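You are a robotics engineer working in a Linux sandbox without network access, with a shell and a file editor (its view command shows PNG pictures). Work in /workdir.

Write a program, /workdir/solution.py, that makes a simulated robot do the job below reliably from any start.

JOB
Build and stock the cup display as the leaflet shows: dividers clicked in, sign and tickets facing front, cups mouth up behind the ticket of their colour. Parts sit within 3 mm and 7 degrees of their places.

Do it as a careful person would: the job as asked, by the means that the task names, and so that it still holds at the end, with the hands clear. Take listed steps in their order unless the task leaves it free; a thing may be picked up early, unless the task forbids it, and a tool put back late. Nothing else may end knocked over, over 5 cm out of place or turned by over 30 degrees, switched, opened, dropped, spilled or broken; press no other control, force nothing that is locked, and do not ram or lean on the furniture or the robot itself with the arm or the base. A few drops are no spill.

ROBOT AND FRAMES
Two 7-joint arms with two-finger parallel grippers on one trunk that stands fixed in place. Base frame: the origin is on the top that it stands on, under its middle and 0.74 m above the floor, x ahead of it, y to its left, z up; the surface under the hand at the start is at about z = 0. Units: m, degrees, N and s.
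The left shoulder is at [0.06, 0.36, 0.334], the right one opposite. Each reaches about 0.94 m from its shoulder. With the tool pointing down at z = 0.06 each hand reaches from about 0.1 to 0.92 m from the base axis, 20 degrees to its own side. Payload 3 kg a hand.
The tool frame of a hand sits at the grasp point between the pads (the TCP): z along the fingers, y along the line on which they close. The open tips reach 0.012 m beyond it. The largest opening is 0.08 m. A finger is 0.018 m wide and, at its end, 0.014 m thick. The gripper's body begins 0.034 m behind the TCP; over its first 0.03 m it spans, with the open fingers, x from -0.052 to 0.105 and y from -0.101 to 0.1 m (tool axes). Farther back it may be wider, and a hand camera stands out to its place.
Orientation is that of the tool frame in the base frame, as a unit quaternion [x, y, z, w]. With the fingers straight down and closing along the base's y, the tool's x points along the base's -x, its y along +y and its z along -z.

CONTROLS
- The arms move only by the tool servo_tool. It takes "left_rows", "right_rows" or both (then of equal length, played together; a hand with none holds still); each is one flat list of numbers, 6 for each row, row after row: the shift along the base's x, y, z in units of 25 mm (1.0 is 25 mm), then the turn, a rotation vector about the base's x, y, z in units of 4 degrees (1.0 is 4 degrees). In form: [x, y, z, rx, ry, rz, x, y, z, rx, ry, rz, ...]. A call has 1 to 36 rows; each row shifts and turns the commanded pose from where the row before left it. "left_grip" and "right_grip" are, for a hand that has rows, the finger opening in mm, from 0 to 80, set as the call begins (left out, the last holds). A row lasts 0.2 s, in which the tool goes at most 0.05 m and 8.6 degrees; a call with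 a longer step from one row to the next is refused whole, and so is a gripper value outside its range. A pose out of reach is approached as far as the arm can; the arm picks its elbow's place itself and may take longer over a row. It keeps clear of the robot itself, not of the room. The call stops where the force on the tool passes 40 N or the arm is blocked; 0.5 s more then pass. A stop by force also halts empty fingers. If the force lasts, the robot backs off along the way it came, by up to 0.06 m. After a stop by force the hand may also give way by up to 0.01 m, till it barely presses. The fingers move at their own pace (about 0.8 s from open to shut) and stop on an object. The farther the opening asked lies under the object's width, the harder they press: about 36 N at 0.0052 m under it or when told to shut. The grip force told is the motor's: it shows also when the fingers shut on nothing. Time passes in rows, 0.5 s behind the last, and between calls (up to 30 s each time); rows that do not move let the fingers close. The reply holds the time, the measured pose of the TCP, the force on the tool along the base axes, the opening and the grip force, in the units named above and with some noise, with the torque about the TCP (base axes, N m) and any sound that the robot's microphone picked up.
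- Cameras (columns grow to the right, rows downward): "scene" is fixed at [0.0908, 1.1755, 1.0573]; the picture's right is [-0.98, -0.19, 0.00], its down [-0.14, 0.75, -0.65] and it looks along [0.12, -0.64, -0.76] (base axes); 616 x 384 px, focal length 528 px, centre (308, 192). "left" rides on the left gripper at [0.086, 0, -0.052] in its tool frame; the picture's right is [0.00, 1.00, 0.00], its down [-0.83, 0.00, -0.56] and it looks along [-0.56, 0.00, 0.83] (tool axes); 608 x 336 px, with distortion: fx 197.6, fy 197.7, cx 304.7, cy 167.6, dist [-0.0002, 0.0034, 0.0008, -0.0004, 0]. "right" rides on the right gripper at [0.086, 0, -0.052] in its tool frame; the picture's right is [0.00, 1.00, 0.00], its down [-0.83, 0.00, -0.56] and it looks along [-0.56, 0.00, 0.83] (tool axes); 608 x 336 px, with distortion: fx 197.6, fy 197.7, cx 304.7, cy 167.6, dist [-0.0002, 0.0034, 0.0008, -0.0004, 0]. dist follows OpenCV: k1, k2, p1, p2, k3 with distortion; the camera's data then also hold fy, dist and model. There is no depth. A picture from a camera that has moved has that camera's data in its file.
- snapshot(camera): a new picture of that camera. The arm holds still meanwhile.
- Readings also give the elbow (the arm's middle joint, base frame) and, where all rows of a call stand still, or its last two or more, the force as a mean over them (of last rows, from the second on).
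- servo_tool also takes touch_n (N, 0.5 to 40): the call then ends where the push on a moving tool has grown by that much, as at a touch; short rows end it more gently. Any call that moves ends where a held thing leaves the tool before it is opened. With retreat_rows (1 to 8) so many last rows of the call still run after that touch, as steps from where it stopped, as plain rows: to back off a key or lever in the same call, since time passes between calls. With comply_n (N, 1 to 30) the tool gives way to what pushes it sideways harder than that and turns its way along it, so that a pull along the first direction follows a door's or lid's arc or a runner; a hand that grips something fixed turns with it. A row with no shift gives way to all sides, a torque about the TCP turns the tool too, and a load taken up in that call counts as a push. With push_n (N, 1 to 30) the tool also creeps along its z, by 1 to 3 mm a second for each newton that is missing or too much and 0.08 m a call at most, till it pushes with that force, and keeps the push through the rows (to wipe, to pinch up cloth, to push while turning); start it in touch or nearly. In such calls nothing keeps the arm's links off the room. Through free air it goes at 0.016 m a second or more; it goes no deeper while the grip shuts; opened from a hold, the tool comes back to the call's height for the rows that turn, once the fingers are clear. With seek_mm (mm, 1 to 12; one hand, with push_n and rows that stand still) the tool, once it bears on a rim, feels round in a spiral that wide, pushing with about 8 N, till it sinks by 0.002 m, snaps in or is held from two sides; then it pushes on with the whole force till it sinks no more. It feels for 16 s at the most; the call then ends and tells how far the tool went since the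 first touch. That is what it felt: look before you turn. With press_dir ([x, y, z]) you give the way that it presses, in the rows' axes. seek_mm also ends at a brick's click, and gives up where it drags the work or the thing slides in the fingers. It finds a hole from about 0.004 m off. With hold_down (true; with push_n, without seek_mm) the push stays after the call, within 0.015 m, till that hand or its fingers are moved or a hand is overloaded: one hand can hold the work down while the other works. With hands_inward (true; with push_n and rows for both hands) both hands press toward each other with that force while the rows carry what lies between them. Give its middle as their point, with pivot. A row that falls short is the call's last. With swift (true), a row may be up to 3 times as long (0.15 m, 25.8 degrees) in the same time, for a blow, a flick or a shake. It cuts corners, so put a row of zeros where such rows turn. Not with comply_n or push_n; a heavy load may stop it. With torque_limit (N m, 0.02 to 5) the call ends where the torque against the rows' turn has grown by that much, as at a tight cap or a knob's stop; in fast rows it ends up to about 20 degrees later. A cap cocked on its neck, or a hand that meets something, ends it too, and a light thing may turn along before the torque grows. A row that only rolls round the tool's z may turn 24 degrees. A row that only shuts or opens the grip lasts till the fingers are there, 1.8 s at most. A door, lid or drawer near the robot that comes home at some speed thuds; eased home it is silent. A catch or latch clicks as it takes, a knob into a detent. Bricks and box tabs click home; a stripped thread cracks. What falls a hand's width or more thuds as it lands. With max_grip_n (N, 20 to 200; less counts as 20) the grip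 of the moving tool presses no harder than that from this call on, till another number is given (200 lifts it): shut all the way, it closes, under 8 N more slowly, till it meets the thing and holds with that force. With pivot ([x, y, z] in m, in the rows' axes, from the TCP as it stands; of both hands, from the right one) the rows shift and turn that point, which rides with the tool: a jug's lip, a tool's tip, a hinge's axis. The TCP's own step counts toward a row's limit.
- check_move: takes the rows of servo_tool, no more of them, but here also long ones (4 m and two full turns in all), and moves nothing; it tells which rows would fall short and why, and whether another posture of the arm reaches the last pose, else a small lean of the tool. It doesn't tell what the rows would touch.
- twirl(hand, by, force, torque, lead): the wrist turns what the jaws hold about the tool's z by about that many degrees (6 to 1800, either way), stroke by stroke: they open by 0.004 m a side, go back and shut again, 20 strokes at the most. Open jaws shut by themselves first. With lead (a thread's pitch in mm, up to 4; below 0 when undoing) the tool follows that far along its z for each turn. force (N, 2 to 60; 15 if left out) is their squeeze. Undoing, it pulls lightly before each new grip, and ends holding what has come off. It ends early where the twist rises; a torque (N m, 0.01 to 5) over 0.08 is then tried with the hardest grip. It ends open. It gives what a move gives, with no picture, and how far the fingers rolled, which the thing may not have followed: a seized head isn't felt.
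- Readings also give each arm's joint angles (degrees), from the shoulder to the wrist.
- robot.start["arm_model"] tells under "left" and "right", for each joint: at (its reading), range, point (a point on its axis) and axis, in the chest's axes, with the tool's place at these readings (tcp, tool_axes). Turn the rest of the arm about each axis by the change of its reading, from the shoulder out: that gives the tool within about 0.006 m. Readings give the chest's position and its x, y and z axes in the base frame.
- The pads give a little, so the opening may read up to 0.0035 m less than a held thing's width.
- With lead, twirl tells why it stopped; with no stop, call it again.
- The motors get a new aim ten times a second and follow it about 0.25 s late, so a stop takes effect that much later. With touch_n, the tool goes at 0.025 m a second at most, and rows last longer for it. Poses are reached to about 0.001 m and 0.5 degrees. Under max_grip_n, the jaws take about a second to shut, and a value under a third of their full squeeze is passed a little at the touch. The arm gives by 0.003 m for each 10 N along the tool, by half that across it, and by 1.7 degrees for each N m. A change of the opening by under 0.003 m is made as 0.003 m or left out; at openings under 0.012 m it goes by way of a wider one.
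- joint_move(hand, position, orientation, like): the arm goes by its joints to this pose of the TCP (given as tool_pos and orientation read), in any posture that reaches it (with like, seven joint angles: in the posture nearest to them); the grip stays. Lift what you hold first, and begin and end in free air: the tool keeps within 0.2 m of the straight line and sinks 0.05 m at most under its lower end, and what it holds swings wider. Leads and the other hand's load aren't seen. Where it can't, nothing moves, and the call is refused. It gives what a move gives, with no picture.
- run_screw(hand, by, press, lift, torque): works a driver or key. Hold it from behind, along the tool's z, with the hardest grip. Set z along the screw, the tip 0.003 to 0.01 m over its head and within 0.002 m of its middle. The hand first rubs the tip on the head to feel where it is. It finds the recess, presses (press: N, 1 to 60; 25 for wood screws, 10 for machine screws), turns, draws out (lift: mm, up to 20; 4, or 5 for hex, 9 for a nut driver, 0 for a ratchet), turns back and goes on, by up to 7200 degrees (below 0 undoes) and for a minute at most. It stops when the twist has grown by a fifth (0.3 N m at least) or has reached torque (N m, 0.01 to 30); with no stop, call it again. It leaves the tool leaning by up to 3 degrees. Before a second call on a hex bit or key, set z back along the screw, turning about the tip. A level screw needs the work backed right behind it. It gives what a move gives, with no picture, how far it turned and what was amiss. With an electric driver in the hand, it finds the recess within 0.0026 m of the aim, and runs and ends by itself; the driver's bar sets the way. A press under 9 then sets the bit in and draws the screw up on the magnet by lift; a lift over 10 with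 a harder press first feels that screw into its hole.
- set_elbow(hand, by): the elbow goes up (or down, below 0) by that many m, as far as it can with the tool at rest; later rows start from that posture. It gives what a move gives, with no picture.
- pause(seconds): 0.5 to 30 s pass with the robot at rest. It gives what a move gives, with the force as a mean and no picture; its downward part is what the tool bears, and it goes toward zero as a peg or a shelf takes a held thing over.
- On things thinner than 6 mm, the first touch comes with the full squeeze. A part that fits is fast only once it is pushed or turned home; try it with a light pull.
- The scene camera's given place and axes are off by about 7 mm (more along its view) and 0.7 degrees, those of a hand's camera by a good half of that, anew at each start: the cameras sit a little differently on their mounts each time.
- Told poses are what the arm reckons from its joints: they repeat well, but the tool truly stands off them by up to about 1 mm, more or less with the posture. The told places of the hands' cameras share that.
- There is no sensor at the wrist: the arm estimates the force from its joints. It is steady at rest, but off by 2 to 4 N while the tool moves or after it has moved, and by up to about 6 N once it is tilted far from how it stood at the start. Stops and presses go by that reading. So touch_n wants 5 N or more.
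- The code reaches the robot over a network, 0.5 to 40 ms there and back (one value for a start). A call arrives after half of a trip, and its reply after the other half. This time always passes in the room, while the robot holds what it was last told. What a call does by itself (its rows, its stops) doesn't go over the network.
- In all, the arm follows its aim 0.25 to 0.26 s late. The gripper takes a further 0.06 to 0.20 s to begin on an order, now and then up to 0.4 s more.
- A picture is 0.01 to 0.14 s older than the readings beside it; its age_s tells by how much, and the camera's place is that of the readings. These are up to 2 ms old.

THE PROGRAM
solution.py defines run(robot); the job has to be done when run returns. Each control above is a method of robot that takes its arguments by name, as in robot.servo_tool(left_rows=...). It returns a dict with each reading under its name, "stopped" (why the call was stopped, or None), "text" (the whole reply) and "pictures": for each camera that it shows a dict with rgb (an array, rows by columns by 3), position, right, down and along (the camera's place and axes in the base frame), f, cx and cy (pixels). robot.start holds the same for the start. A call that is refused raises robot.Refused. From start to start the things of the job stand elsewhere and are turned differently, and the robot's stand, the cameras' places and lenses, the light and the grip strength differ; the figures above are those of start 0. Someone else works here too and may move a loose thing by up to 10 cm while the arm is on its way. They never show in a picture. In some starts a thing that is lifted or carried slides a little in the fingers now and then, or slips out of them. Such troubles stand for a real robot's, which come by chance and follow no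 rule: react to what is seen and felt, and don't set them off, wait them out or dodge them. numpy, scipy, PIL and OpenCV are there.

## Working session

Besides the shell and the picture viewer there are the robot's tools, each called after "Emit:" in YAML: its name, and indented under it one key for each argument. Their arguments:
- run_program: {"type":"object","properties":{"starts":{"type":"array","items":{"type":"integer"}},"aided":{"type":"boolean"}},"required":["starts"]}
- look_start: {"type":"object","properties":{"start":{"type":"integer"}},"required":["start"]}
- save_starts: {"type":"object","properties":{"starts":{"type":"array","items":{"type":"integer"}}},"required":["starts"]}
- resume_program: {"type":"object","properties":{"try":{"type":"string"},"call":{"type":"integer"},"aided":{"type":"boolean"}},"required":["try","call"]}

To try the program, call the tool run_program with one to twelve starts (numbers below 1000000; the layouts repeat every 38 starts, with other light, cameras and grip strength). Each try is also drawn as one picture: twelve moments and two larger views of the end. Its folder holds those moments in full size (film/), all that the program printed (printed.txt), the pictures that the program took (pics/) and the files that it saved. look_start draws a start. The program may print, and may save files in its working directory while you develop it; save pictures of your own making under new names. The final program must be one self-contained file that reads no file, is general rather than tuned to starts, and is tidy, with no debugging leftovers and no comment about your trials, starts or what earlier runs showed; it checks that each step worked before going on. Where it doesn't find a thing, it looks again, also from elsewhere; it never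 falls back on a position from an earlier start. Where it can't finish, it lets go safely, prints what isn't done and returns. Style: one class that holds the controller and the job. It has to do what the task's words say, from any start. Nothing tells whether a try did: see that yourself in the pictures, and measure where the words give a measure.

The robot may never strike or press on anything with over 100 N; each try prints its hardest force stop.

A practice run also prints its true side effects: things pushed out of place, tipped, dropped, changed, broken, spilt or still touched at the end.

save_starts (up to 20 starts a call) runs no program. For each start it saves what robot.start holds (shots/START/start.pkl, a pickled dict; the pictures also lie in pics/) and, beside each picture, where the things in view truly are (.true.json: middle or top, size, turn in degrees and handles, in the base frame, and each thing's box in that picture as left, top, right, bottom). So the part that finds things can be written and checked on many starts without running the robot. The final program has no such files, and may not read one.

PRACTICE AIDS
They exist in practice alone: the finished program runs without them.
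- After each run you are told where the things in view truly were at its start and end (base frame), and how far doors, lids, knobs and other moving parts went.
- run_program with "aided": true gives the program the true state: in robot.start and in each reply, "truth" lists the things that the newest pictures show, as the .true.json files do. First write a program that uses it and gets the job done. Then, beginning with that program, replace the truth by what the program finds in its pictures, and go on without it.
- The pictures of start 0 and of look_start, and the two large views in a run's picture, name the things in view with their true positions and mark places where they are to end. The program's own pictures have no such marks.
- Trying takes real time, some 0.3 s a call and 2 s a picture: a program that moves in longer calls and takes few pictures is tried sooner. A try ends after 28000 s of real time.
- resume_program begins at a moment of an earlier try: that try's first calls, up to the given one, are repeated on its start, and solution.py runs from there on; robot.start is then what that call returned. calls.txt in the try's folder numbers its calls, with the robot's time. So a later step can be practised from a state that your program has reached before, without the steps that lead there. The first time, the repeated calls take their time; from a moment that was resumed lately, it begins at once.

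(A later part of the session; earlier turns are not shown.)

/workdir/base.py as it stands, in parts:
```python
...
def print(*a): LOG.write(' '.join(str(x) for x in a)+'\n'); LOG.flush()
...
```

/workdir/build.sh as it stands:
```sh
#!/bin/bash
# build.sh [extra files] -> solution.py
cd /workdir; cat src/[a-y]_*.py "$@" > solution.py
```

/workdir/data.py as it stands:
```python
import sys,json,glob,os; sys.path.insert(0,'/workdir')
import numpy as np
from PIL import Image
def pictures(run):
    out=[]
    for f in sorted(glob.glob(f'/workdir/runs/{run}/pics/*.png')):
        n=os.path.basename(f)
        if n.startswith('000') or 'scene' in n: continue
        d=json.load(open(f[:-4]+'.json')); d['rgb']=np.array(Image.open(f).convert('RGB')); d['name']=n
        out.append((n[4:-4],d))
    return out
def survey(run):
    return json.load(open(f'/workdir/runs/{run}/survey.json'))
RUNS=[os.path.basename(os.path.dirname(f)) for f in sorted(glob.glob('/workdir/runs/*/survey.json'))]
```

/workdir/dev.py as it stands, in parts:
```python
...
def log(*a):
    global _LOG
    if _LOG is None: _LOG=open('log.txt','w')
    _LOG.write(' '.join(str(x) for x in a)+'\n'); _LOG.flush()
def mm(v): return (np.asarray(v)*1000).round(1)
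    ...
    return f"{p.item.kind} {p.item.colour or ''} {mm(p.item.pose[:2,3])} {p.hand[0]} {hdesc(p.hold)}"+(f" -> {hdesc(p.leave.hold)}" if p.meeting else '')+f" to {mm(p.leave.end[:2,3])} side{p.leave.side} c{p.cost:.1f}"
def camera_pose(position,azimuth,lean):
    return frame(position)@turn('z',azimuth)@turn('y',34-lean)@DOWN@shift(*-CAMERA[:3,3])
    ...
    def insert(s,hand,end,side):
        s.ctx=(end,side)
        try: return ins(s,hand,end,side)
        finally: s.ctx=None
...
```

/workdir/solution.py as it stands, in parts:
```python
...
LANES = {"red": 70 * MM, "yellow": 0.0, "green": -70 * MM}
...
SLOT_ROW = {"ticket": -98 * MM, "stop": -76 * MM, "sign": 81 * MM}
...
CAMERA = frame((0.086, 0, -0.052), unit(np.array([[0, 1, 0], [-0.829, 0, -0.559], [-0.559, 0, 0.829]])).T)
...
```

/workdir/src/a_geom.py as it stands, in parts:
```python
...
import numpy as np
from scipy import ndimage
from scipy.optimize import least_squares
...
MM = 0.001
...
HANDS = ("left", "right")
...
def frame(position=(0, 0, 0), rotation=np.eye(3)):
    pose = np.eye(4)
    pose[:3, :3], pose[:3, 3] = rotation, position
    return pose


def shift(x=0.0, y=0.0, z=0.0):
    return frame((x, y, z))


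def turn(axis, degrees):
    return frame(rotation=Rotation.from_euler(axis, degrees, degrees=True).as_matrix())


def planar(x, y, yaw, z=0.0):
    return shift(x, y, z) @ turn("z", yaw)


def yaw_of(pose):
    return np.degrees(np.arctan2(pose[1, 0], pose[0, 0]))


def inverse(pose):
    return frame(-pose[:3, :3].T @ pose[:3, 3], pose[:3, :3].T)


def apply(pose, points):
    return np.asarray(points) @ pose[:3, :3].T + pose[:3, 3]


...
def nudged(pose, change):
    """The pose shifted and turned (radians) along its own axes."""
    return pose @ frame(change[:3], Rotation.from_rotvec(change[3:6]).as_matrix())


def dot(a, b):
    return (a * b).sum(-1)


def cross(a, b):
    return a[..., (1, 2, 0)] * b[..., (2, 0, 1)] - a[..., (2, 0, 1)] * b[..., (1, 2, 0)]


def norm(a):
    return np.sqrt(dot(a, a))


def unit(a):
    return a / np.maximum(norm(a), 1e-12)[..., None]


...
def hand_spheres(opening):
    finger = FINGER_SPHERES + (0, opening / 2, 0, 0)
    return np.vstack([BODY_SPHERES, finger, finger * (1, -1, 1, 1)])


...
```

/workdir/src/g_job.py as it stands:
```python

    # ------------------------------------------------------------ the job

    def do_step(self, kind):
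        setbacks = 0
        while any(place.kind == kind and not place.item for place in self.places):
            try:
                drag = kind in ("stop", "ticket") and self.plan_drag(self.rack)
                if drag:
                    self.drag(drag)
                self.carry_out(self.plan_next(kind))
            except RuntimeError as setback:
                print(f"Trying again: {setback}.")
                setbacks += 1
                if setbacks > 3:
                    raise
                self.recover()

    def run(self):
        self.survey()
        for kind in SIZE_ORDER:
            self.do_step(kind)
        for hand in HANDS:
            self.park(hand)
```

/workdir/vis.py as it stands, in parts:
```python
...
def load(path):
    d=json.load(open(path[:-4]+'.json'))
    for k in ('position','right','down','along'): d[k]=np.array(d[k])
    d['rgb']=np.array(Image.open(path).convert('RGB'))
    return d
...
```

View /workdir/tmp/m.png

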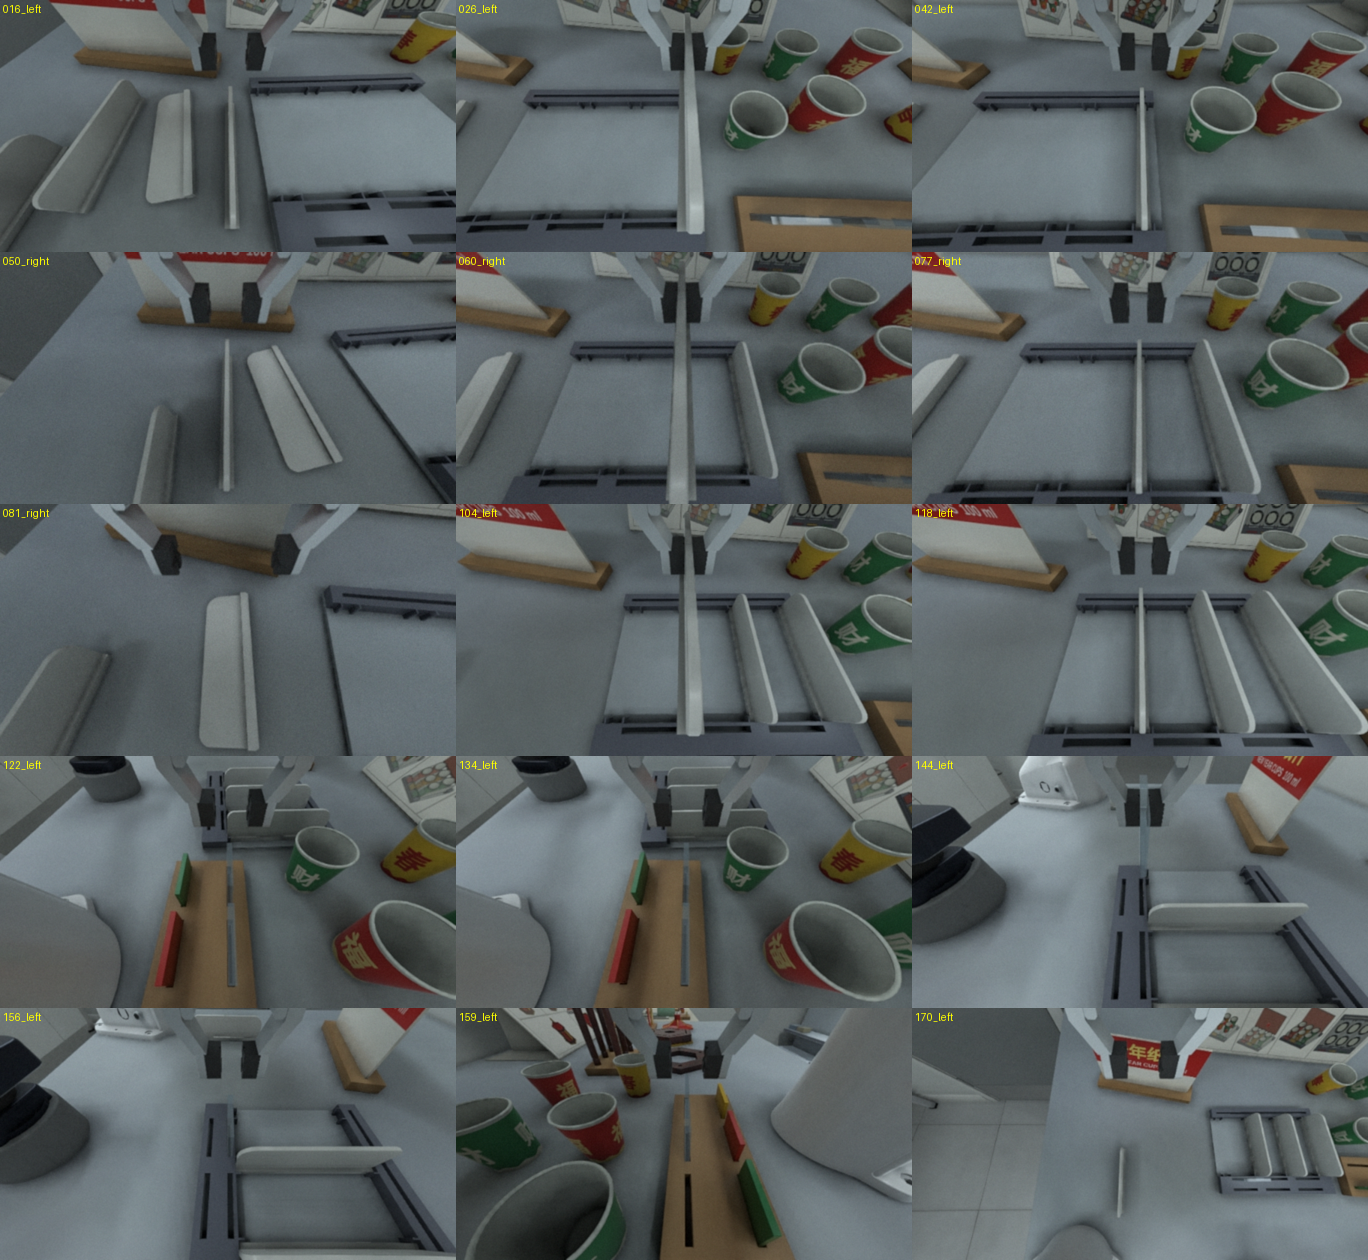

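```bash
cd /workdir/src && mv g_job.py i_job.py && mv f_insert.py h_insert.py && mv e_handle.py g_handle.py && mv d_motion.py e_motion.py && cat > d_sight.py <<'E'


# ---------------------------------------------------------------- pictures

def view_of(hand, picture, mount, riding):
    """A hand camera's picture in logarithms, with a mask of what the spheres riding on the tool leave free."""
    axes = Rotation.from_matrix(np.array([picture[name] for name in ("right", "down", "along")]).T)
    told = frame(picture["position"], axes.as_matrix())
    image = np.log(cv2.GaussianBlur(np.asarray(picture["rgb"], np.float32), (0, 0), 0.7) + 10)
    view = SimpleNamespace(hand=hand, told=told, pose=told @ mount, image=image, dist=picture.get("dist", np.zeros(5)),
                           focal=np.array([picture["f"], picture.get("fy", picture["f"])]),
                           centre=np.array([picture["cx"], picture["cy"]]))
    view.free = np.pad(np.ones(np.array(image.shape[:2]) - 6, np.uint8), 3)
    centres = apply(inverse(CAMERA @ mount), riding[:, :3])
    for (column, row), depth, radius in zip(pixels_of(view, centres), centres[:, 2], riding[:, 3]):
        if depth > 0.03 and column > -500:
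            cv2.circle(view.free, (round(column), round(row)), round(view.focal[0] * (radius + 4 * MM) / depth), 0, -1)
    return view


def pixels_of(view, points):
    """Where points in the camera's own frame show in its picture; far outside it if they do not."""
    x, y, z = np.moveaxis(points, -1, 0)
    x, y = x / np.maximum(z, 1e-3), y / np.maximum(z, 1e-3)
    k1, k2, p1, p2, k3 = view.dist
    square = x * x + y * y
    radial = 1 + square * (k1 + square * (k2 + square * k3))
    bent = np.stack([x * radial + 2 * p1 * x * y + p2 * (square + 2 * x * x),
                     y * radial + 2 * p2 * x * y + p1 * (square + 2 * y * y)], -1)
    return np.where(((z > 0.01) & (square < 4))[..., None], view.centre + view.focal * bent, -1000)


def project(view, points):
    return pixels_of(view, apply(inverse(view.pose), points))


def sampled(image, pixels):
    grid = np.asarray(pixels, np.float32)
    values = cv2.remap(image, grid.reshape(len(grid), -1, 2), None, cv2.INTER_LINEAR)
    return values.reshape(grid.shape[:-1] + image.shape[2:])


# ---------------------------------------------------------------- how things look

# Mixtures of the logarithms of red, green and blue, in units of a contrast that is just plain to see.
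LIGHT = np.array([0.5, 0.4, 0.1]) / 0.04
WARM = np.array([1.0, 0.0, -1.0]) / 0.08
RED = np.array([1.0, -1.0, 0.0]) / 0.1
UP = np.array([0.0, 0.0, 1.0])


def edge(start, end, toward, tint, facing=UP, spacing=6):
    """Samples of a line (mm) across which `tint` rises in the direction `toward`, to a camera on the side `facing`."""
    start, end = np.array(start, float), np.array(end, float)
    count = max(round(norm(end - start) / spacing), 1)
    points = start + (np.arange(count)[:, None] + 0.5) / count * (end - start)
    return np.c_[points * MM, np.tile(np.r_[unit(end - start), toward, facing, tint], (count, 1))]


def outline(corners, tint, **options):
    """Samples round a flat face within which `tint` is higher."""
    corners = np.array(corners, float)
    normal = unit(cross(corners[1] - corners[0], corners[2] - corners[1]))
    return np.vstack([edge(start, end, cross(normal, unit(end - start)), tint, normal, **options)
                      for start, end in zip(corners, np.roll(corners, -1, 0))])


def rectangle(x, y, z, half_x, half_y):
    return np.array([(x + a * half_x, y + b * half_y, z) for a, b in ((-1, -1), (1, -1), (1, 1), (-1, 1))], float)


def circle(radius, z, count=24):
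    angles = np.linspace(0, 2 * np.pi, count, endpoint=False)
    return np.c_[radius * np.cos(angles), radius * np.sin(angles), np.full(count, z)]


def silhouette(top, bottom, tint):
    """Samples round a block: the top edge of each hidden side and the bottom edge of each side in sight."""
    upper, lower = outline(top, tint), outline(np.c_[top[:, :2], np.full(len(top), bottom)], tint)
    upper[:, 9:12], lower[:, 9:12] = upper[:, 6:9], -lower[:, 6:9]
    return np.vstack([upper, lower])


def moved(edges, pose):
    turned = edges[:, 3:12].reshape(-1, 3) @ pose[:3, :3].T
    return np.c_[apply(pose, edges[:, :3]), turned.reshape(-1, 9), edges[:, 12:]]


@functools.cache
def looks(kind):
    """The edges by which a thing is known, in its own frame: point, tangent, toward, facing and tint."""
    if kind == "tray":
        slots = [rectangle(SLOT_ROW[card] / MM, y / MM, 19, 2.7, 26.3) for card in ("stop", "ticket") for y in LANES.values()]
        slots.append(rectangle(SLOT_ROW["sign"] / MM, 0, 19, 2.3, 111))
        rails = [rectangle(-88.6, 0, 19, 18.4, 122.4), rectangle(81.7, 0, 19, 11.4, 122.4)]
        return np.vstack([outline(slot, -LIGHT) for slot in slots] + [outline(rail, -LIGHT) for rail in rails])
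    if kind == "cup":
        return np.vstack([outline(circle(29, 29.5), LIGHT), outline(circle(25.5, 29.5), -LIGHT)])


# ---------------------------------------------------------------- finding and fitting

def slopes(views, grid, height, tint):
    """The views' mean direction in which a tint rises on a level plane, as complex numbers no longer than one."""
    total, weights = 0, 1e-3
    for view in views:
        points = apply(inverse(view.pose), np.dstack([*grid, np.full_like(grid[0], height)])).astype(np.float32)
        pixels = pixels_of(view, points)
        level = sampled(view.image @ np.float32(tint), pixels)
        slope = (cv2.Sobel(level, -1, 0, 1) + 1j * cv2.Sobel(level, -1, 1, 0)) / 8
        weight = sampled(view.free, pixels) * (view.pose[2, 3] - height) ** 2 / dot(points, points) ** 2 / 10
        total, weights = total + weight * slope / np.hypot(np.abs(slope), 1), weights + weight
    return total / np.maximum(weights, 0.5)


def candidates(views, edges, low, high, yaws, count):
    """The likeliest planar poses of some level edges between two corners, each with its score."""
    cell = 2 * MM
    rim = int(np.abs(edges[:, :2]).max() * 1.2 / cell) + 2
    shape = [fft.next_fast_len(int((b - a) / cell) + 2 * rim + 1) for a, b in zip(low, high)]
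    grid = np.array(low, np.float32)[:, None, None] + (np.indices(shape, np.float32) - rim) * cell
    edges = edges[np.abs(edges[:, 5]) < 0.2]
    layers, layer_of = np.unique(np.c_[np.round(edges[:, 2] / cell) * cell, np.abs(edges[:, 12:])], axis=0, return_inverse=True)
    layers = [edges[layer_of.ravel() == index] for index in range(len(layers))]
    spectra = [fft.fft2(slopes(views, grid, layer[:, 2].mean(), layer[0, 12:]).astype(np.complex64)) for layer in layers]
    best, best_yaw = np.zeros(shape), np.zeros(shape)
    for yaw in yaws:
        product = 0
        for layer, spectrum in zip(layers, spectra):
            turned, stamp = moved(layer, turn("z", yaw)), np.zeros(shape, np.complex64)
            rising = unit(turned[:, 6:8]) @ (1, 1j) * np.sign(layer[:, 12:] @ layer[0, 12:])
            np.add.at(stamp, tuple(np.round(turned[:, :2] / cell).astype(int).T), rising)
            product = product + spectrum * fft.fft2(stamp).conj()
        score = fft.ifft2(product).real / len(edges)
        best_yaw[score > best], best = yaw, np.maximum(best, score)
    inside = (grid[0] >= low[0]) & (grid[0] <= high[0]) & (grid[1] >= low[1]) & (grid[1] <= high[1])
    peaks = np.argwhere(inside & (best > 0) & (best == ndimage.maximum_filter(best * inside, 9)))
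    peaks = sorted(map(tuple, peaks), key=lambda peak: -best[peak])[:count]
    return [(best[peak], planar(grid[0][peak], grid[1][peak], best_yaw[peak])) for peak in peaks]


def match(view, edges, pose, reach):
    """The edge samples in sight and, for each, the pixel within `reach` metres at which the picture shows it."""
    placed = moved(edges, pose)
    sight = view.pose[:3, 3] - placed[:, :3]
    pixels, ahead, inward = project(view, placed[:, :3] + [0 * UP, 0 * UP, 0 * UP][0]), None, None
    ahead = project(view, placed[:, :3] + 1e-4 * placed[:, 3:6]) - pixels
    inward = project(view, placed[:, :3] + 1e-4 * placed[:, 6:9]) - pixels
    seen = (sampled(view.free, pixels) > 0) & (dot(placed[:, 9:12], unit(sight)) > 0.03)
    if not seen.any():
        return None
    pixels, ahead, edges, sight = pixels[seen], unit(ahead[seen]), edges[seen], sight[seen]
    normals = ahead[:, ::-1] * (1, -1)
    normals *= np.sign(dot(normals, inward[seen]))[:, None]
    spread = np.clip(reach * view.focal[0] / norm(sight), 1.2, 12)[:, None]
    steps = np.arange(-np.ceil(spread.max()) - 1.5, np.ceil(spread.max()) + 1.6, 0.5)
    lines = pixels[:, None] + steps[:, None] * normals[:, None]
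    profile = dot(sum(sampled(view.image, lines + aside * ahead[:, None]) for aside in (-1.2, 0, 1.2)) / 3, edges[:, None, 12:])
    slope, steps = (profile[:, 3:] - profile[:, :-3]) / 1.5, (steps[3:] + steps[:-3]) / 2
    before, peak, after, steps = slope[:, :-2], slope[:, 1:-1], slope[:, 2:], steps[1:-1]
    merit = np.where((peak >= before) & (peak > after) & (np.abs(steps) <= spread + 0.3),
                     np.sqrt(np.maximum(peak, 0)) * np.exp(-(steps / spread) ** 2 / 2), 0)
    best = np.arange(len(merit)), merit.argmax(1)
    offset = steps[best[1]] + 0.25 * (before - after)[best] / np.minimum((before + after - 2 * peak)[best], -1e-6)
    strength = np.where(merit[best] > 0, np.maximum(peak[best], 0), 0)
    offset = np.where(strength > 0, offset, 0)
    return SimpleNamespace(view=view, points=edges[:, :3], pixels=pixels + offset[:, None] * normals, normals=normals,
                           weight=strength ** 2 / (strength ** 2 + 0.5), offset=offset, seen=seen)


def misfit(found, pose):
    """How far (pixels) the matched samples lie off, and how that changes as the thing or the camera is nudged."""
    view = found.view
    relative = inverse(view.pose) @ pose
    points = apply(relative, found.points)
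    pull = np.c_[found.normals, -dot(found.normals, points[:, :2]) / points[:, 2]] * view.focal[0] / points[:, 2:]
    own = pull @ relative[:3, :3]
    return (dot(found.pixels - pixels_of(view, points), found.normals),
            np.c_[own, cross(found.points, own)], -np.c_[pull, cross(points, pull)])


def robust_step(rows, errors, weights, stiffness, start, noise):
    """The change that best removes the errors, heedless of outliers, against springs that are stretched by `start`."""
    change = np.zeros(rows.shape[1])
    for scale in (4, 2, 1, 1, 1):
        trust = weights / (1 + ((errors - rows @ change) / (scale * noise)) ** 2) ** 2
        change = np.linalg.solve(rows.T * trust @ rows + np.diag(stiffness), rows.T * trust @ errors - stiffness * start)
    return change


def sliding(pose):
    """The nudges with which a thing slides and turns on a level top."""
    x, y, z = pose[:3, :3]
    return np.array([np.r_[x, 0, 0, 0], np.r_[y, 0, 0, 0], np.r_[0, 0, 0, z * 10]]).T


def fitted(views, edges, pose, freedom=None, reaches=(3, 2, 1.5), leeway=5 * MM):
    """The pose near the given one at which the edges fit the views best."""
    freedom = sliding(pose) if freedom is None else freedom
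    total = np.zeros(freedom.shape[1])
    for reach in reaches:
        matches = [found for view in views if (found := match(view, edges, pose, reach * MM))]
        if matches:
            errors, rows, _ = (np.concatenate(part) for part in zip(*(misfit(found, pose) for found in matches)))
            weights = np.concatenate([found.weight for found in matches])
            change = robust_step(rows @ freedom, errors, weights, np.full(len(total), leeway ** -2), total, 0.8)
            pose, total = nudged(pose, freedom @ change), total + change
    return pose


def support(views, edges, pose):
    """The share of the edges in sight that the views bear out."""
    matches = [found for view in views if (found := match(view, edges, pose, 1.5 * MM))]
    nearness = [norm(found.view.pose[:3, 3] - pose[:3, 3]) ** -4 for found in matches]
    shown = sum(near * (found.weight * (np.abs(found.offset) < 1.3)).sum() for near, found in zip(nearness, matches))
    return shown / max(sum(near * len(found.weight) for near, found in zip(nearness, matches)), 1e-9)
E
sed -i 's/^from scipy import ndimage/from scipy import fft, ndimage/' a_geom.py
python3 - <<'E'
s=open('/workdir/src/d_sight.py').read()
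s=s.replace("    pixels, ahead, inward = project(view, placed[:, :3] + [0 * UP, 0 * UP, 0 * UP][0]), None, None\n","    pixels = project(view, placed[:, :3])\n")
open('/workdir/src/d_sight.py','w').write(s)
E
cd .. ; cat > sight.py <<'E'
from data import *
from solution import *
import solution as S
def views_of(run,mounts=None):
    mounts=mounts or {h:np.eye(4) for h in HANDS}
    V=[]
    for h,d in pictures(run):
        v=view_of(h,d,mounts[h],hand_spheres(.08)); v.rgb=d['rgb']; v.name=d['name']; V.append(v)
    return V
def overlay(v,sets,sc=2,crop=None,gain=1.5):
    im=cv2.resize(np.clip(v.rgb*gain,0,255).astype(np.uint8),None,fx=sc,fy=sc,interpolation=cv2.INTER_CUBIC); allp=[]
    for e,pose in sets:
        m=match(v,e,pose,.002)
        if not m: continue
        p=project(v,apply(pose,m.points)); allp.append(p)
        for q,n,w,o in zip(p,m.normals,m.weight,m.offset):
            t=n[::-1]*(1,-1)*.7; f=lambda a:tuple(np.round(((a+.5)*sc-.5)*16).astype(int))
            cv2.line(im,f(q-t),f(q+t),(0,255,0) if w>.4 and abs(o)<1.3 else (255,0,255),1,cv2.LINE_AA,4)
    if crop:
        c=np.vstack(allp).mean(0) if allp else np.array([304,168]); c=np.clip(c,np.array(crop)/2,np.array([608,336])-np.array(crop)/2)
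        x,y=((c-np.array(crop)/2)*sc).astype(int); im=im[y:y+crop[1]*sc,x:x+crop[0]*sc]
    return im[::-1,::-1]
def save(ims,cols,name='/workdir/tmp/m.png'):
    ims=list(ims); ims+=[ims[0]*0]*(-len(ims)%cols)
    Image.fromarray(np.vstack([np.hstack(ims[i:i+cols]) for i in range(0,len(ims),cols)])).save(name)
E
./build.sh dev.py; cat > tmp/t1.py <<'E'
import sys; sys.path.insert(0,'/workdir')
from sight import *; import time
for run in RUNS:
    V=views_of(run); sv=survey(run); y=sv['y']; t=time.time()
    for v,(h,tag) in zip(V,sv['meta']):
        if tag=='front' and abs(v.pose[1,3]-y)<.25:
            c=candidates([v],looks('tray'),(.15,v.pose[1,3]-.4),(.6,v.pose[1,3]+.4),range(-12,13,3),2)
            print(run,h,y,[(round(a,2),mm(p[:2,3]).tolist(),round(yaw_of(p))) for a,p in c],round(time.time()-t,1))
E
OMP_NUM_THREADS=1 python3 tmp/t1.py | sed 's/np.float64//g'
```

```text
029_start1 left 0.33 [((0.32), [302.0, 327.8], 0), ((0.28), [308.0, 309.8], 0)] 0.1
029_start1 left 0.33 [((0.48), [302.0, 329.0], 0), ((0.37), [302.0, 353.0], 0)] 0.1
029_start1 left 0.33 [((0.29), [302.0, 324.2], 0), ((0.29), [310.0, 340.2], 0)] 0.2
029_start11 left 0.18 [((0.65), [298.0, 230.8], 0), ((0.44), [298.0, 300.8], 0)] 0.1
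029_start11 left 0.18 [((0.38), [300.0, 229.1], 0), ((0.33), [308.0, 253.1], 0)] 0.1
029_start11 right 0.18 [((0.37), [230.0, 73.5], -6), ((0.35), [300.0, 223.5], 0)] 0.2
029_start11 right 0.18 [((0.59), [300.0, 225.6], 0), ((0.41), [468.0, 225.6], 0)] 0.2
029_start2 left 0.33 [((0.44), [306.0, 326.6], 0), ((0.35), [270.0, 58.6], -6)] 0.1
029_start2 left 0.33 [((0.48), [302.0, 329.8], 0), ((0.39), [304.0, 399.8], 0)] 0.1
029_start2 left 0.33 [((0.32), [310.0, 385.2], 0), ((0.31), [300.0, 333.2], 0)] 0.2
029_start3 left 0.13 [((0.54), [302.0, 127.4], 0), ((0.37), [302.0, 195.4], 0)] 0.1
029_start3 left 0.13 [((0.32), [302.0, 123.7], 0), ((0.3), [310.0, 147.7], 0)] 0.1
029_start3 right 0.13 [((0.33), [306.0, 124.7], 0), ((0.32), [310.0, 96.7], 0)] 0.2
029_start3 right 0.13 [((0.45), [304.0, 127.4], 0), ((0.4), [310.0, 141.4], 0)] 0.2
029_start7 left 0.02999999999999997 [((0.51), [306.0, 32.5], 0), ((0.42), [304.0, -1.5], 0)] 0.1
029_start7 left 0.02999999999999997 [((0.34), [296.0, 45.2], 0), ((0.34), [296.0, 63.2], 0)] 0.1
029_start7 right 0.02999999999999997 [((0.46), [300.0, 29.4], 0), ((0.38), [300.0, -36.6], 0)] 0.2
029_start7 right 0.02999999999999997 [((0.52), [300.0, 32.1], 0), ((0.44), [300.0, 60.1], 0)] 0.2
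029_start8 left 0.43000000000000005 [((0.43), [300.0, 422.1], 0), ((0.33), [300.0, 354.1], 0)] 0.1
029_start8 left 0.43000000000000005 [((0.53), [298.0, 425.9], 0), ((0.4), [298.0, 449.9], 0)] 0.1
029_start8 left 0.43000000000000005 [((0.34), [484.0, 731.7], 12), ((0.33), [482.0, 743.7], 12)] 0.2
```

```bash
cd /workdir && python3 - <<'E'
s=open('/workdir/src/d_sight.py').read()
s=s.replace("def edge(start, end, toward, tint, facing=UP, spacing=6):","def edge(start, end, toward, tint, facing=UP):")
s=s.replace("    count = max(round(norm(end - start) / spacing), 1)\n","    count = max(int(min(norm(end - start) / 4, 1.6 * norm(end - start) ** 0.5)), 1)\n")
s=s.replace("def outline(corners, tint, **options):","def outline(corners, tint):").replace(", tint, normal, **options)",", tint, normal)")
s=s.replace("def slopes(views, grid, height, tint):","def slopes(views, grid, height, tint, blur):")
s=s.replace("        level = sampled(view.image @ np.float32(tint), pixels)\n","        level = cv2.GaussianBlur(sampled(view.image @ np.float32(tint), pixels), (0, 0), blur)\n")
s=s.replace("def candidates(views, edges, low, high, yaws, count):","def candidates(views, edges, low, high, yaws, count, blur=0.3):")
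s=s.replace("layer[0, 12:]).astype(np.complex64))","layer[0, 12:], blur).astype(np.complex64))")
s=s.replace("""        rails = [rectangle(-88.6, 0, 19, 18.4, 122.4), rectangle(81.7, 0, 19, 11.4, 122.4)]
        return np.vstack([outline(slot, -LIGHT) for slot in slots] + [outline(rail, -LIGHT) for rail in rails])
""","""        return np.vstack([outline(slot, -LIGHT) for slot in slots] + [looks("rails")])
    if kind == "rails":
        return np.vstack([outline(rectangle(x, 0, 19, half, 122.4), -LIGHT / 3) for x, half in ((-88.6, 18.4), (81.7, 11.4))])
""")
open('/workdir/src/d_sight.py','w').write(s)
E
./build.sh dev.py; cat > tmp/t1.py <<'E'
import sys; sys.path.insert(0,'/workdir')
from sight import *; import time
ims=[]
ALL=np.diag([1,1,1,5,5,5.])
for run in RUNS:
    V=views_of(run); sv=survey(run); y=sv['y']; t=time.time()
    for v,(h,tag) in zip(V,sv['meta']):
        if tag!='back' and abs(v.pose[1,3]-y)<.25:
            c=candidates([v],looks('rails'),(.15,v.pose[1,3]-.4),(.6,v.pose[1,3]+.4),range(-12,13,3),2,1.5)
            o=[]
            for a,p in c:
                q=fitted([v],looks('rails'),p,ALL,(8,5),.01); q=fitted([v],looks('tray'),q,ALL,(3,2,1.5),.005); o.append('%.2f %.2f %s'%(a,support([v],looks('tray'),q),mm(q[:3,3])))
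                if len(o)==1 and run=='029_start2': ims.append(overlay(v,[(looks('tray'),q)],2,(300,240)))
            print(run[9:],h[0],tag,' | '.join(o))
save(ims[:4],2)
E
OMP_NUM_THREADS=1 python3 tmp/t1.py
```

```text
1 l cal 0.41 0.23 [295.7 353.   -1.5] | 0.40 0.23 [294.7 322.2   1.7]
1 l front 0.33 0.39 [307.2 323.3   5.3] | 0.29 0.53 [299.2 329.3  -8.2]
1 l front 0.36 0.37 [308.4 319.2   8.5] | 0.36 0.37 [308.4 339.3   8.8]
1 l front 0.31 0.40 [308.6 357.8   7.8] | 0.30 0.39 [309.1 340.3   6.6]
1 r cal 0.43 0.32 [311.4 325.    5.9] | 0.41 0.31 [310.4 357.9   2.2]
1 r cal 0.39 0.50 [301.5 325.8  -7.8] | 0.37 0.18 [297.1 356.5  -0.6]
1 r cal 0.45 0.34 [310.1 339.7   5.4] | 0.44 0.32 [310.1 337.1   5. ]
11 l cal 0.45 0.33 [310.  221.8   4.4] | 0.38 0.35 [310.  252.7   4.3]
11 l cal 0.37 0.22 [293.8 231.   -0.7] | 0.35 0.33 [308.4 237.   -0.5]
11 l cal 0.48 0.36 [310.5 235.7   4.8] | 0.42 0.32 [310.8 265.2   4.8]
11 l front 0.38 0.30 [306.1 228.9   6.3] | 0.35 0.29 [306.2 202.1   6.7]
11 l front 0.32 0.32 [307.7 239.5   4.4] | 0.29 0.29 [307.9 282.5   3.5]
11 r cal 0.45 0.34 [315.4 218.1   5.9] | 0.38 0.34 [315.2 250.9   5.5]
11 r cal 0.43 0.21 [294.3 226.1   0.6] | 0.39 0.38 [309.8 222.8  -0.6]
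11 r cal 0.50 0.38 [307.1 229.4   5.4] | 0.44 0.38 [306.9 264.4   5.2]
11 r front 0.29 0.41 [307.3 221.6   5.2] | 0.24 0.40 [307.  236.3   5.4]
11 r front 0.42 0.43 [308.1 225.4   5.6] | 0.38 0.42 [308.5 199.8   5. ]
2 l cal 0.32 0.28 [311.2 337.7  -1.4] | 0.30 0.33 [311.6 354.7  -1.5]
2 l front 0.33 0.35 [314.2 325.6  -3.9] | 0.28 0.33 [314.6 341.1  -4.7]
2 l front 0.35 0.27 [312.1 328.8  -4.8] | 0.33 0.34 [311.6 354.3  -2.9]
2 l front 0.27 0.35 [309.  339.8  -0.8] | 0.27 0.33 [309.4 383.7  -0.5]
2 r cal 0.44 0.31 [310.4 318.2  -3.6] | 0.41 0.32 [310.3 300.2  -3.2]
2 r cal 0.43 0.41 [309.5 327.4  -4.5] | 0.38 0.36 [312.  349.8 -11.3]
2 r cal 0.49 0.34 [307.6 327.6  -4.2] | 0.43 0.33 [307.6 361.1  -4. ]
3 l cal 0.49 0.39 [311.4 132.    1.4] | 0.48 0.34 [311.8 121.    1.8]
3 l cal 0.39 0.23 [295.9 127.4   0.4] | 0.38 0.25 [294.2 134.7   5.1]
3 l cal 0.50 0.41 [309.1 134.2   5.6] | 0.48 0.36 [309.4 145.4   5.3]
3 l front 0.41 0.35 [308.1 137.9   7.5] | 0.39 0.32 [308.1 125.7   7.6]
3 l front 0.33 0.36 [310.7 146.7   2. ] | 0.31 0.36 [309.4 138.8   6.6]
3 r cal 0.50 0.40 [309.2 131.6  -5.5] | 0.40 0.36 [309.5 157.1  -6.1]
3 r cal 0.44 0.39 [313.9 141.8  -9.6] | 0.38 0.36 [314.6 151.  -11.4]
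3 r cal 0.51 0.40 [309.7 139.6  -5.8] | 0.51 0.41 [309.7 132.4  -5.7]
3 r front 0.36 0.40 [310.9 124.7  -2.7] | 0.32 0.38 [311.8 102.   -6.2]
3 r front 0.45 0.41 [310.7 139.8  -5.9] | 0.44 0.39 [311.  127.6  -7.4]
7 l cal 0.45 0.29 [309.1  33.2   2.7] | 0.42 0.32 [309.5  61.9   1.6]
7 l cal 0.32 0.26 [315.6  38.9  -1.4] | 0.31 0.32 [315.5  56.7  -0.3]
7 l cal 0.45 0.35 [309.5  27.9   2.3] | 0.39 0.32 [309.9  53.9   1.1]
7 l front 0.34 0.32 [314.8  39.    0.2] | 0.33 0.32 [315.   21.7  -0.3]
7 l front 0.28 0.34 [315.   42.8   1.1] | 0.25 0.34 [314.2  65.6   3.8]
7 r cal 0.44 0.34 [309.4  25.1   0.2] | 0.41 0.34 [309.9  54.   -1.4]
7 r cal 0.35 0.32 [308.6  59.9  -1. ] | 0.34 0.30 [309.8  40.4  -4.3]
7 r cal 0.47 0.35 [313.2  36.   -1.8] | 0.43 0.33 [313.5  62.9  -2.4]
7 r front 0.32 0.34 [308.1  25.9  -2.8] | 0.27 0.25 [308.  -34.8  -1.1]
7 r front 0.34 0.33 [308.2  58.5  -1.2] | 0.33 0.31 [308.1  40.6  -2.2]
8 l cal 0.51 0.31 [314.2 417.3  -0.8] | 0.43 0.32 [314.4 454.3  -1. ]
8 l cal 0.45 0.41 [307.  425.9  -2.9] | 0.36 0.36 [309.  447.2  -8.7]
8 l front 0.35 0.34 [305.8 413.2   0.6] | 0.30 0.39 [306.4 435.8   0.6]
8 l front 0.40 0.28 [305.9 416.6  -1.5] | 0.36 0.29 [306.1 451.8  -1.5]
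8 l front 0.32 0.33 [306.1 428.1  -2.3] | 0.27 0.30 [306.7 413.8  -4.5]
```

View /workdir/tmp/m.png

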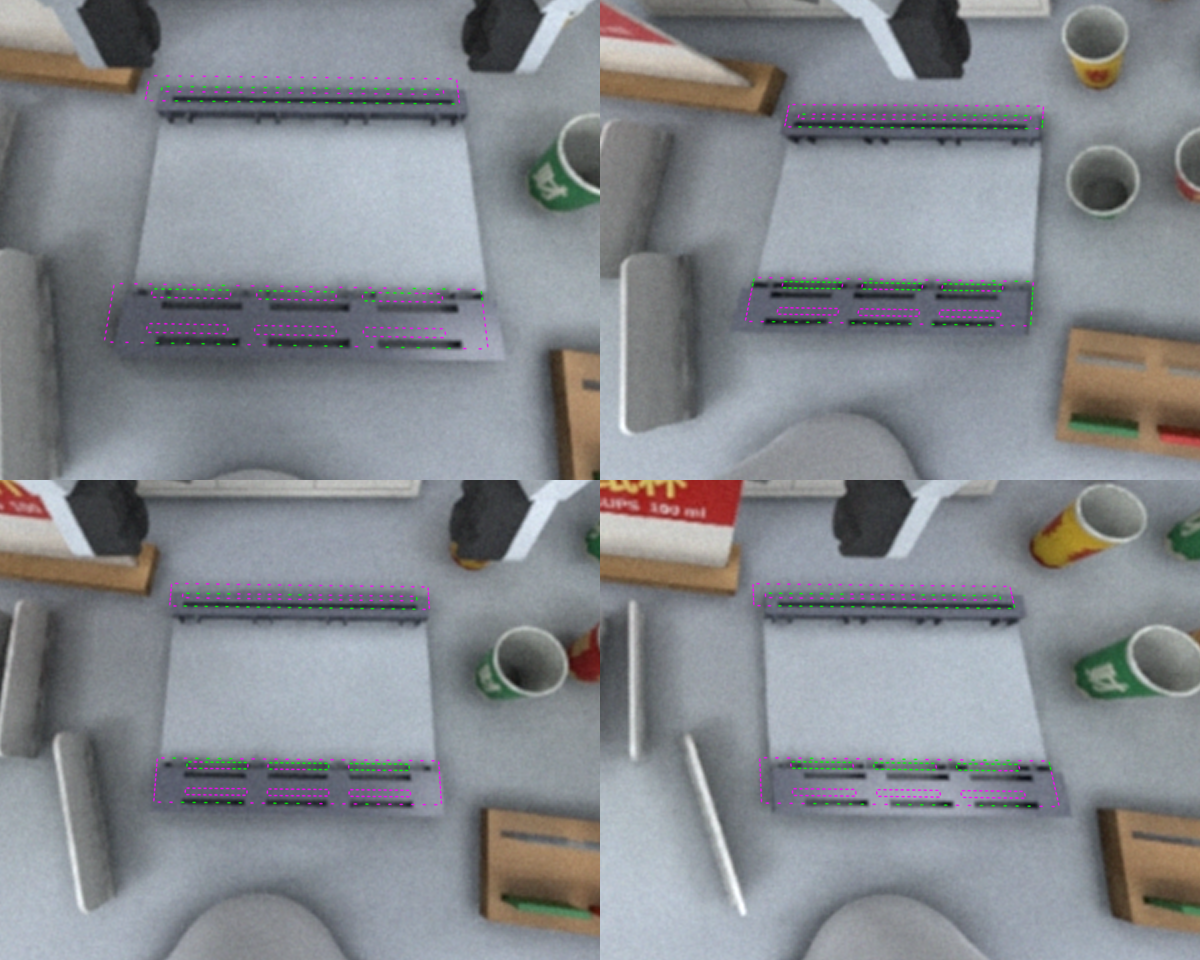

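```bash
cd /workdir && python3 - <<'E'
s=open('/workdir/src/d_sight.py').read()
s=s.replace("norm(end - start) / 4, 1.6","norm(end - start) / 2, 1.6")
s=s.replace("""        return np.vstack([outline(slot, -LIGHT) for slot in slots] + [looks("rails")])
    if kind == "rails":
        return np.vstack([outline(rectangle(x, 0, 19, half, 122.4), -LIGHT / 3) for x, half in ((-88.6, 18.4), (81.7, 11.4))])
""","""        return np.vstack([outline(slot, -LIGHT / 2) for slot in slots])
""")
s=s.replace("def circle(radius, z, count=24):","def circle(radius, z, count=48):")
s=s.replace("def slopes(views, grid, height, tint, blur):","def slopes(views, grid, height, tint):")
s=s.replace("cv2.GaussianBlur(sampled(view.image @ np.float32(tint), pixels), (0, 0), blur)","sampled(view.image @ np.float32(tint), pixels)")
s=s.replace(", count, blur=0.3):",", count):").replace("layer[0, 12:], blur)","layer[0, 12:])")
open('/workdir/src/d_sight.py','w').write(s)
E
cat >> src/d_sight.py <<'E'


def apparent_tray(view, low, high):
    """Where the tray seems to stand to a camera whose mount is not yet known, or None."""
    edges = looks("tray")
    guesses = [(score, shift(z=up) @ pose) for up in (-0.01, -0.005, 0, 0.005, 0.01)
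               for score, pose in candidates([view], moved(edges, shift(z=up)), low, high, np.arange(-12, 13, 1.5), 1)]
    poses = [fitted([view], edges, pose, np.diag([1, 1, 1, 2, 2, 3]), (4, 3, 2, 1.5))
             for _, pose in sorted(guesses, key=lambda guess: -guess[0])[:2]]
    best = max(poses, key=lambda pose: support([view], edges, pose), default=None)
    return best if poses and support([view], edges, best) > 0.7 else None


def calibrated(views, seeming):
    """The tray's pose and the cameras' offsets on their mounts that explain all views of the tray."""
    edges, mounts = looks("tray"), {hand: np.eye(4) for hand in HANDS}
    tray = planar(*np.median([pose[:2, 3] for pose in seeming], 0), yaw_of(seeming[0]))
    stiffness, total = np.r_[np.full(3, 0.05), np.tile(np.repeat((5 * MM, 0.008), 3), 2)] ** -2, np.zeros(15)
    matches = [match(view, edges, pose, 1.5 * MM) for view, pose in zip(views, seeming)]
    for noise in (10, 3, 1, 0.6, 0.6):
        blocks = []
        for found in matches:
            errors, own, camera = misfit(found, tray)
            blocks.append(np.c_[errors, found.weight, own @ sliding(tray),
                                camera * (found.view.hand == "left"), camera * (found.view.hand == "right")])
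        table = np.vstack(blocks)
        change = robust_step(table[:, 2:], table[:, 0], table[:, 1], stiffness, total, noise)
        tray, total = nudged(tray, sliding(tray) @ change[:3]), total + change
        mounts = {hand: nudged(mounts[hand], part) for hand, part in zip(HANDS, change[3:].reshape(2, 6))}
        for view in views:
            view.pose = view.told @ mounts[view.hand]
    return tray, mounts
E
./build.sh dev.py; cat > tmp/t1.py <<'E'
import sys; sys.path.insert(0,'/workdir')
from sight import *; import time,pickle
ims=[]; CAL={}
for run in RUNS:
    V=views_of(run); sv=survey(run); y=sv['y']+.05*(run=='029_start11'); t=time.time()
    A=[apparent_tray(v,(.28,y-.025),(.325,y+.025)) if abs(v.pose[1,3]-y)<.25 else None for v in V]
    U=[v for v,a in zip(V,A) if a is not None]
    tray,M=calibrated(U,[a for a in A if a is not None]); CAL[run]=(tray,M)
    print(run,''.join(('-' if a is None else v.hand[0]) for v,a in zip(V,A)),mm(tray[:3,3]),round(yaw_of(tray),2),*[f"{h[0]} {mm(M[h][:3,3])} {Rotation.from_matrix(M[h][:3,:3]).as_rotvec(degrees=True).round(2)}" for h in HANDS],round(time.time()-t))
    print('   ',[round(float(support([v],looks('tray'),tray)),2) for v in U])
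    print('   ',*[mm(fitted([v],looks('tray'),tray)[:2,3]-tray[:2,3]) for v in U])
    V=views_of(run,M); o=[]
    for t in sv['truth']:
        if t['name'].startswith('small') and t['name'].endswith('cup'):
            p=fitted(V,looks('cup'),frame(t['centre']),np.eye(6)[:,:3]); o.append(p[:3,3]-t['centre'])
    print('    cups',mm(np.mean(o,0)),mm(np.std(o,0)))
pickle.dump(CAL,open('/workdir/tmp/cal.pkl','wb'))
E
OMP_NUM_THREADS=1 python3 tmp/t1.py
```

```text
029_start1 llll--ll-rrr- [302.  331.9   0. ] -0.07 l [2.9 1.9 6.4] [ 0.32 -0.07  0.02] r [ 1.  -2.1  4.4] [-0.05 -0.08  0.24] 1
    [0.96, 0.97, 0.96, 0.96, 0.98, 0.98, 0.94, 0.68, 0.93]
    [-0.1  0. ] [-0.1  0.1] [ 0.  -0.2] [0.1 0.1] [-0.2 -0. ] [ 0.2 -0.3] [-0.  0.] [-0.   0.1] [-0.  0.]
    cups [-0.3  1.6  1.5] [0.3 0.4 0.4]
029_start11 lllll--llrrr--r- [302.2 230.    0. ] 0.03 l [-0.   2.   4.3] [-0.02 -0.08  0.16] r [1.3 0.4 4.9] [-0.11  0.54  0.28] 1
    [0.93, 0.95, 0.97, 0.94, 0.93, 0.98, 0.96, 0.96, 0.93, 0.98, 0.97]
    [-0.3  1.1] [-0.   0.5] [-0.4  0.1] [0.  0.3] [0.  0.2] [-0.1 -0.7] [ 0.  -0.5] [ 0.3 -1.4] [ 0.2 -0.1] [ 0.4 -0.2] [-0.2 -0.1]
    cups [-0.1 -0.3  2.2] [0.4 0.3 0.8]
029_start2 llll--ll-rrr- [300.5 329.1   0. ] 0.03 l [-1.  -2.  -2.7] [-0.02  0.15 -0.63] r [ 1.9  0.2 -4.9] [-0.18 -0.08 -0.03] 1
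    [0.9, 0.92, 0.91, 0.9, 0.94, 0.96, 0.96, 0.97, 0.96]
    [0.  0.1] [ 0.1 -0.1] [-0.1  0.1] [-0.1 -0.3] [ 0.1 -0.6] [-0.2 -0.2] [-0.   0.1] [-0.1 -0.1] [-0.  0.]
    cups [-1.4 -1.1  1.7] [0.2 0.4 0.3]
029_start3 lllll--llrrr-rr- [301.8 128.8   0. ] 0.01 l [ 1.9 -0.2  3.7] [0.02 0.01 0.18] r [-1.6 -2.8 -6.3] [-0.55  0.29 -0.27] 1
    [0.97, 0.97, 0.93, 0.96, 0.95, 0.98, 0.98, 0.97, 0.96, 0.92, 0.97, 0.98]
    [ 0.9 -0.1] [0.1 0.6] [0.9 1.4] [-0.1  0.4] [ 0. -0.] [-0.   0.2] [-0.1  0.8] [-0.8 -0.1] [-0.2 -0.8] [-0.6 -1.8] [ 0.1 -0.3] [-0.1 -0.6]
    cups [-0.2 -1.1  1.1] [0.2 0.4 0.6]
029_start7 lllll--lrrr-rrr- [302.1  30.6   0. ] -0.02 l [ 0.5 -4.9 -2. ] [-0.04 -0.11  0.05] r [-0.9  1.5 -4. ] [-0.13 -0.17  0.07] 1
    [0.94, 0.91, 0.9, 0.89, 0.9, 0.96, 0.85, 0.92, 0.91, 0.93, 0.9, 0.97]
    [-0.6  0.4] [-0.   0.2] [-0.7 -0.7] [-0.1 -0.1] [-0.   0.5] [0.2 0.2] [ 1.  -1.2] [0.2 0.3] [0.8 1.2] [0.1 0.3] [ 0.1 -0.5] [-0.2 -0.4]
    cups [-0.1  0.2  2.1] [0.3 0.3 0.3]
029_start8 ll-lll--ll- [301.1 430.5   0. ] 0.01 l [ 5.3  2.1 -1.7] [-0.21 -0.1  -0.05] r [0. 0. 0.] [0. 0. 0.] 1
    [0.96, 0.96, 0.95, 0.89, 0.91, 0.93, 0.96]
    [-0.1  0.2] [-0.3 -0.4] [-0.   0.2] [0.2 0.2] [-0.1 -0.2] [-0.1 -1. ] [-0.2 -0.1]
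    cups [-1.   0.3  1.5] [0.3 0.4 0.2]
```

```bash
cd /workdir && cat > tmp/t2.py <<'E'
import sys; sys.path.insert(0,'/workdir')
from sight import *; import pickle
CAL=pickle.load(open('/workdir/tmp/cal.pkl','rb')); ims=[]
def rectify(v,M,x=.009):
    z,y=np.meshgrid(np.arange(-40,25,.125),np.arange(-65,65,.125),indexing='ij')
    P=np.dstack([x+0*y,y*MM,z*MM]); return sampled(v.rgb.astype(np.float32),pixels_of(v,apply(inverse(CAMERA@M),P)))
for run in ['029_start3','029_start2']:
    M=CAL[run][1]; V=[v for v in views_of(run,M) if v.hand=='left']
    im=np.median([rectify(v,M['left']) for v in V],0); im=np.clip(255*(im/150)**.7,0,255).astype(np.uint8).copy()
    for y in (-54,-40,0,40,54): cv2.line(im,((y+65)*8,0),((y+65)*8,999),(255,0,0),1)
    for z in (-6,0,12): cv2.line(im,(0,(z+40)*8),(1100,(z+40)*8),(255,0,0),1)
    ims.append(im[80:])
save(ims,1)
print(np.round(CAMERA,3)); d=pictures('029_start3')[1][1]
E
python3 tmp/t2.py
```

```text
[[ 0.    -0.829 -0.559  0.086]
 [ 1.     0.     0.     0.   ]
 [ 0.    -0.559  0.829 -0.052]
 [ 0.     0.     0.     1.   ]]
```

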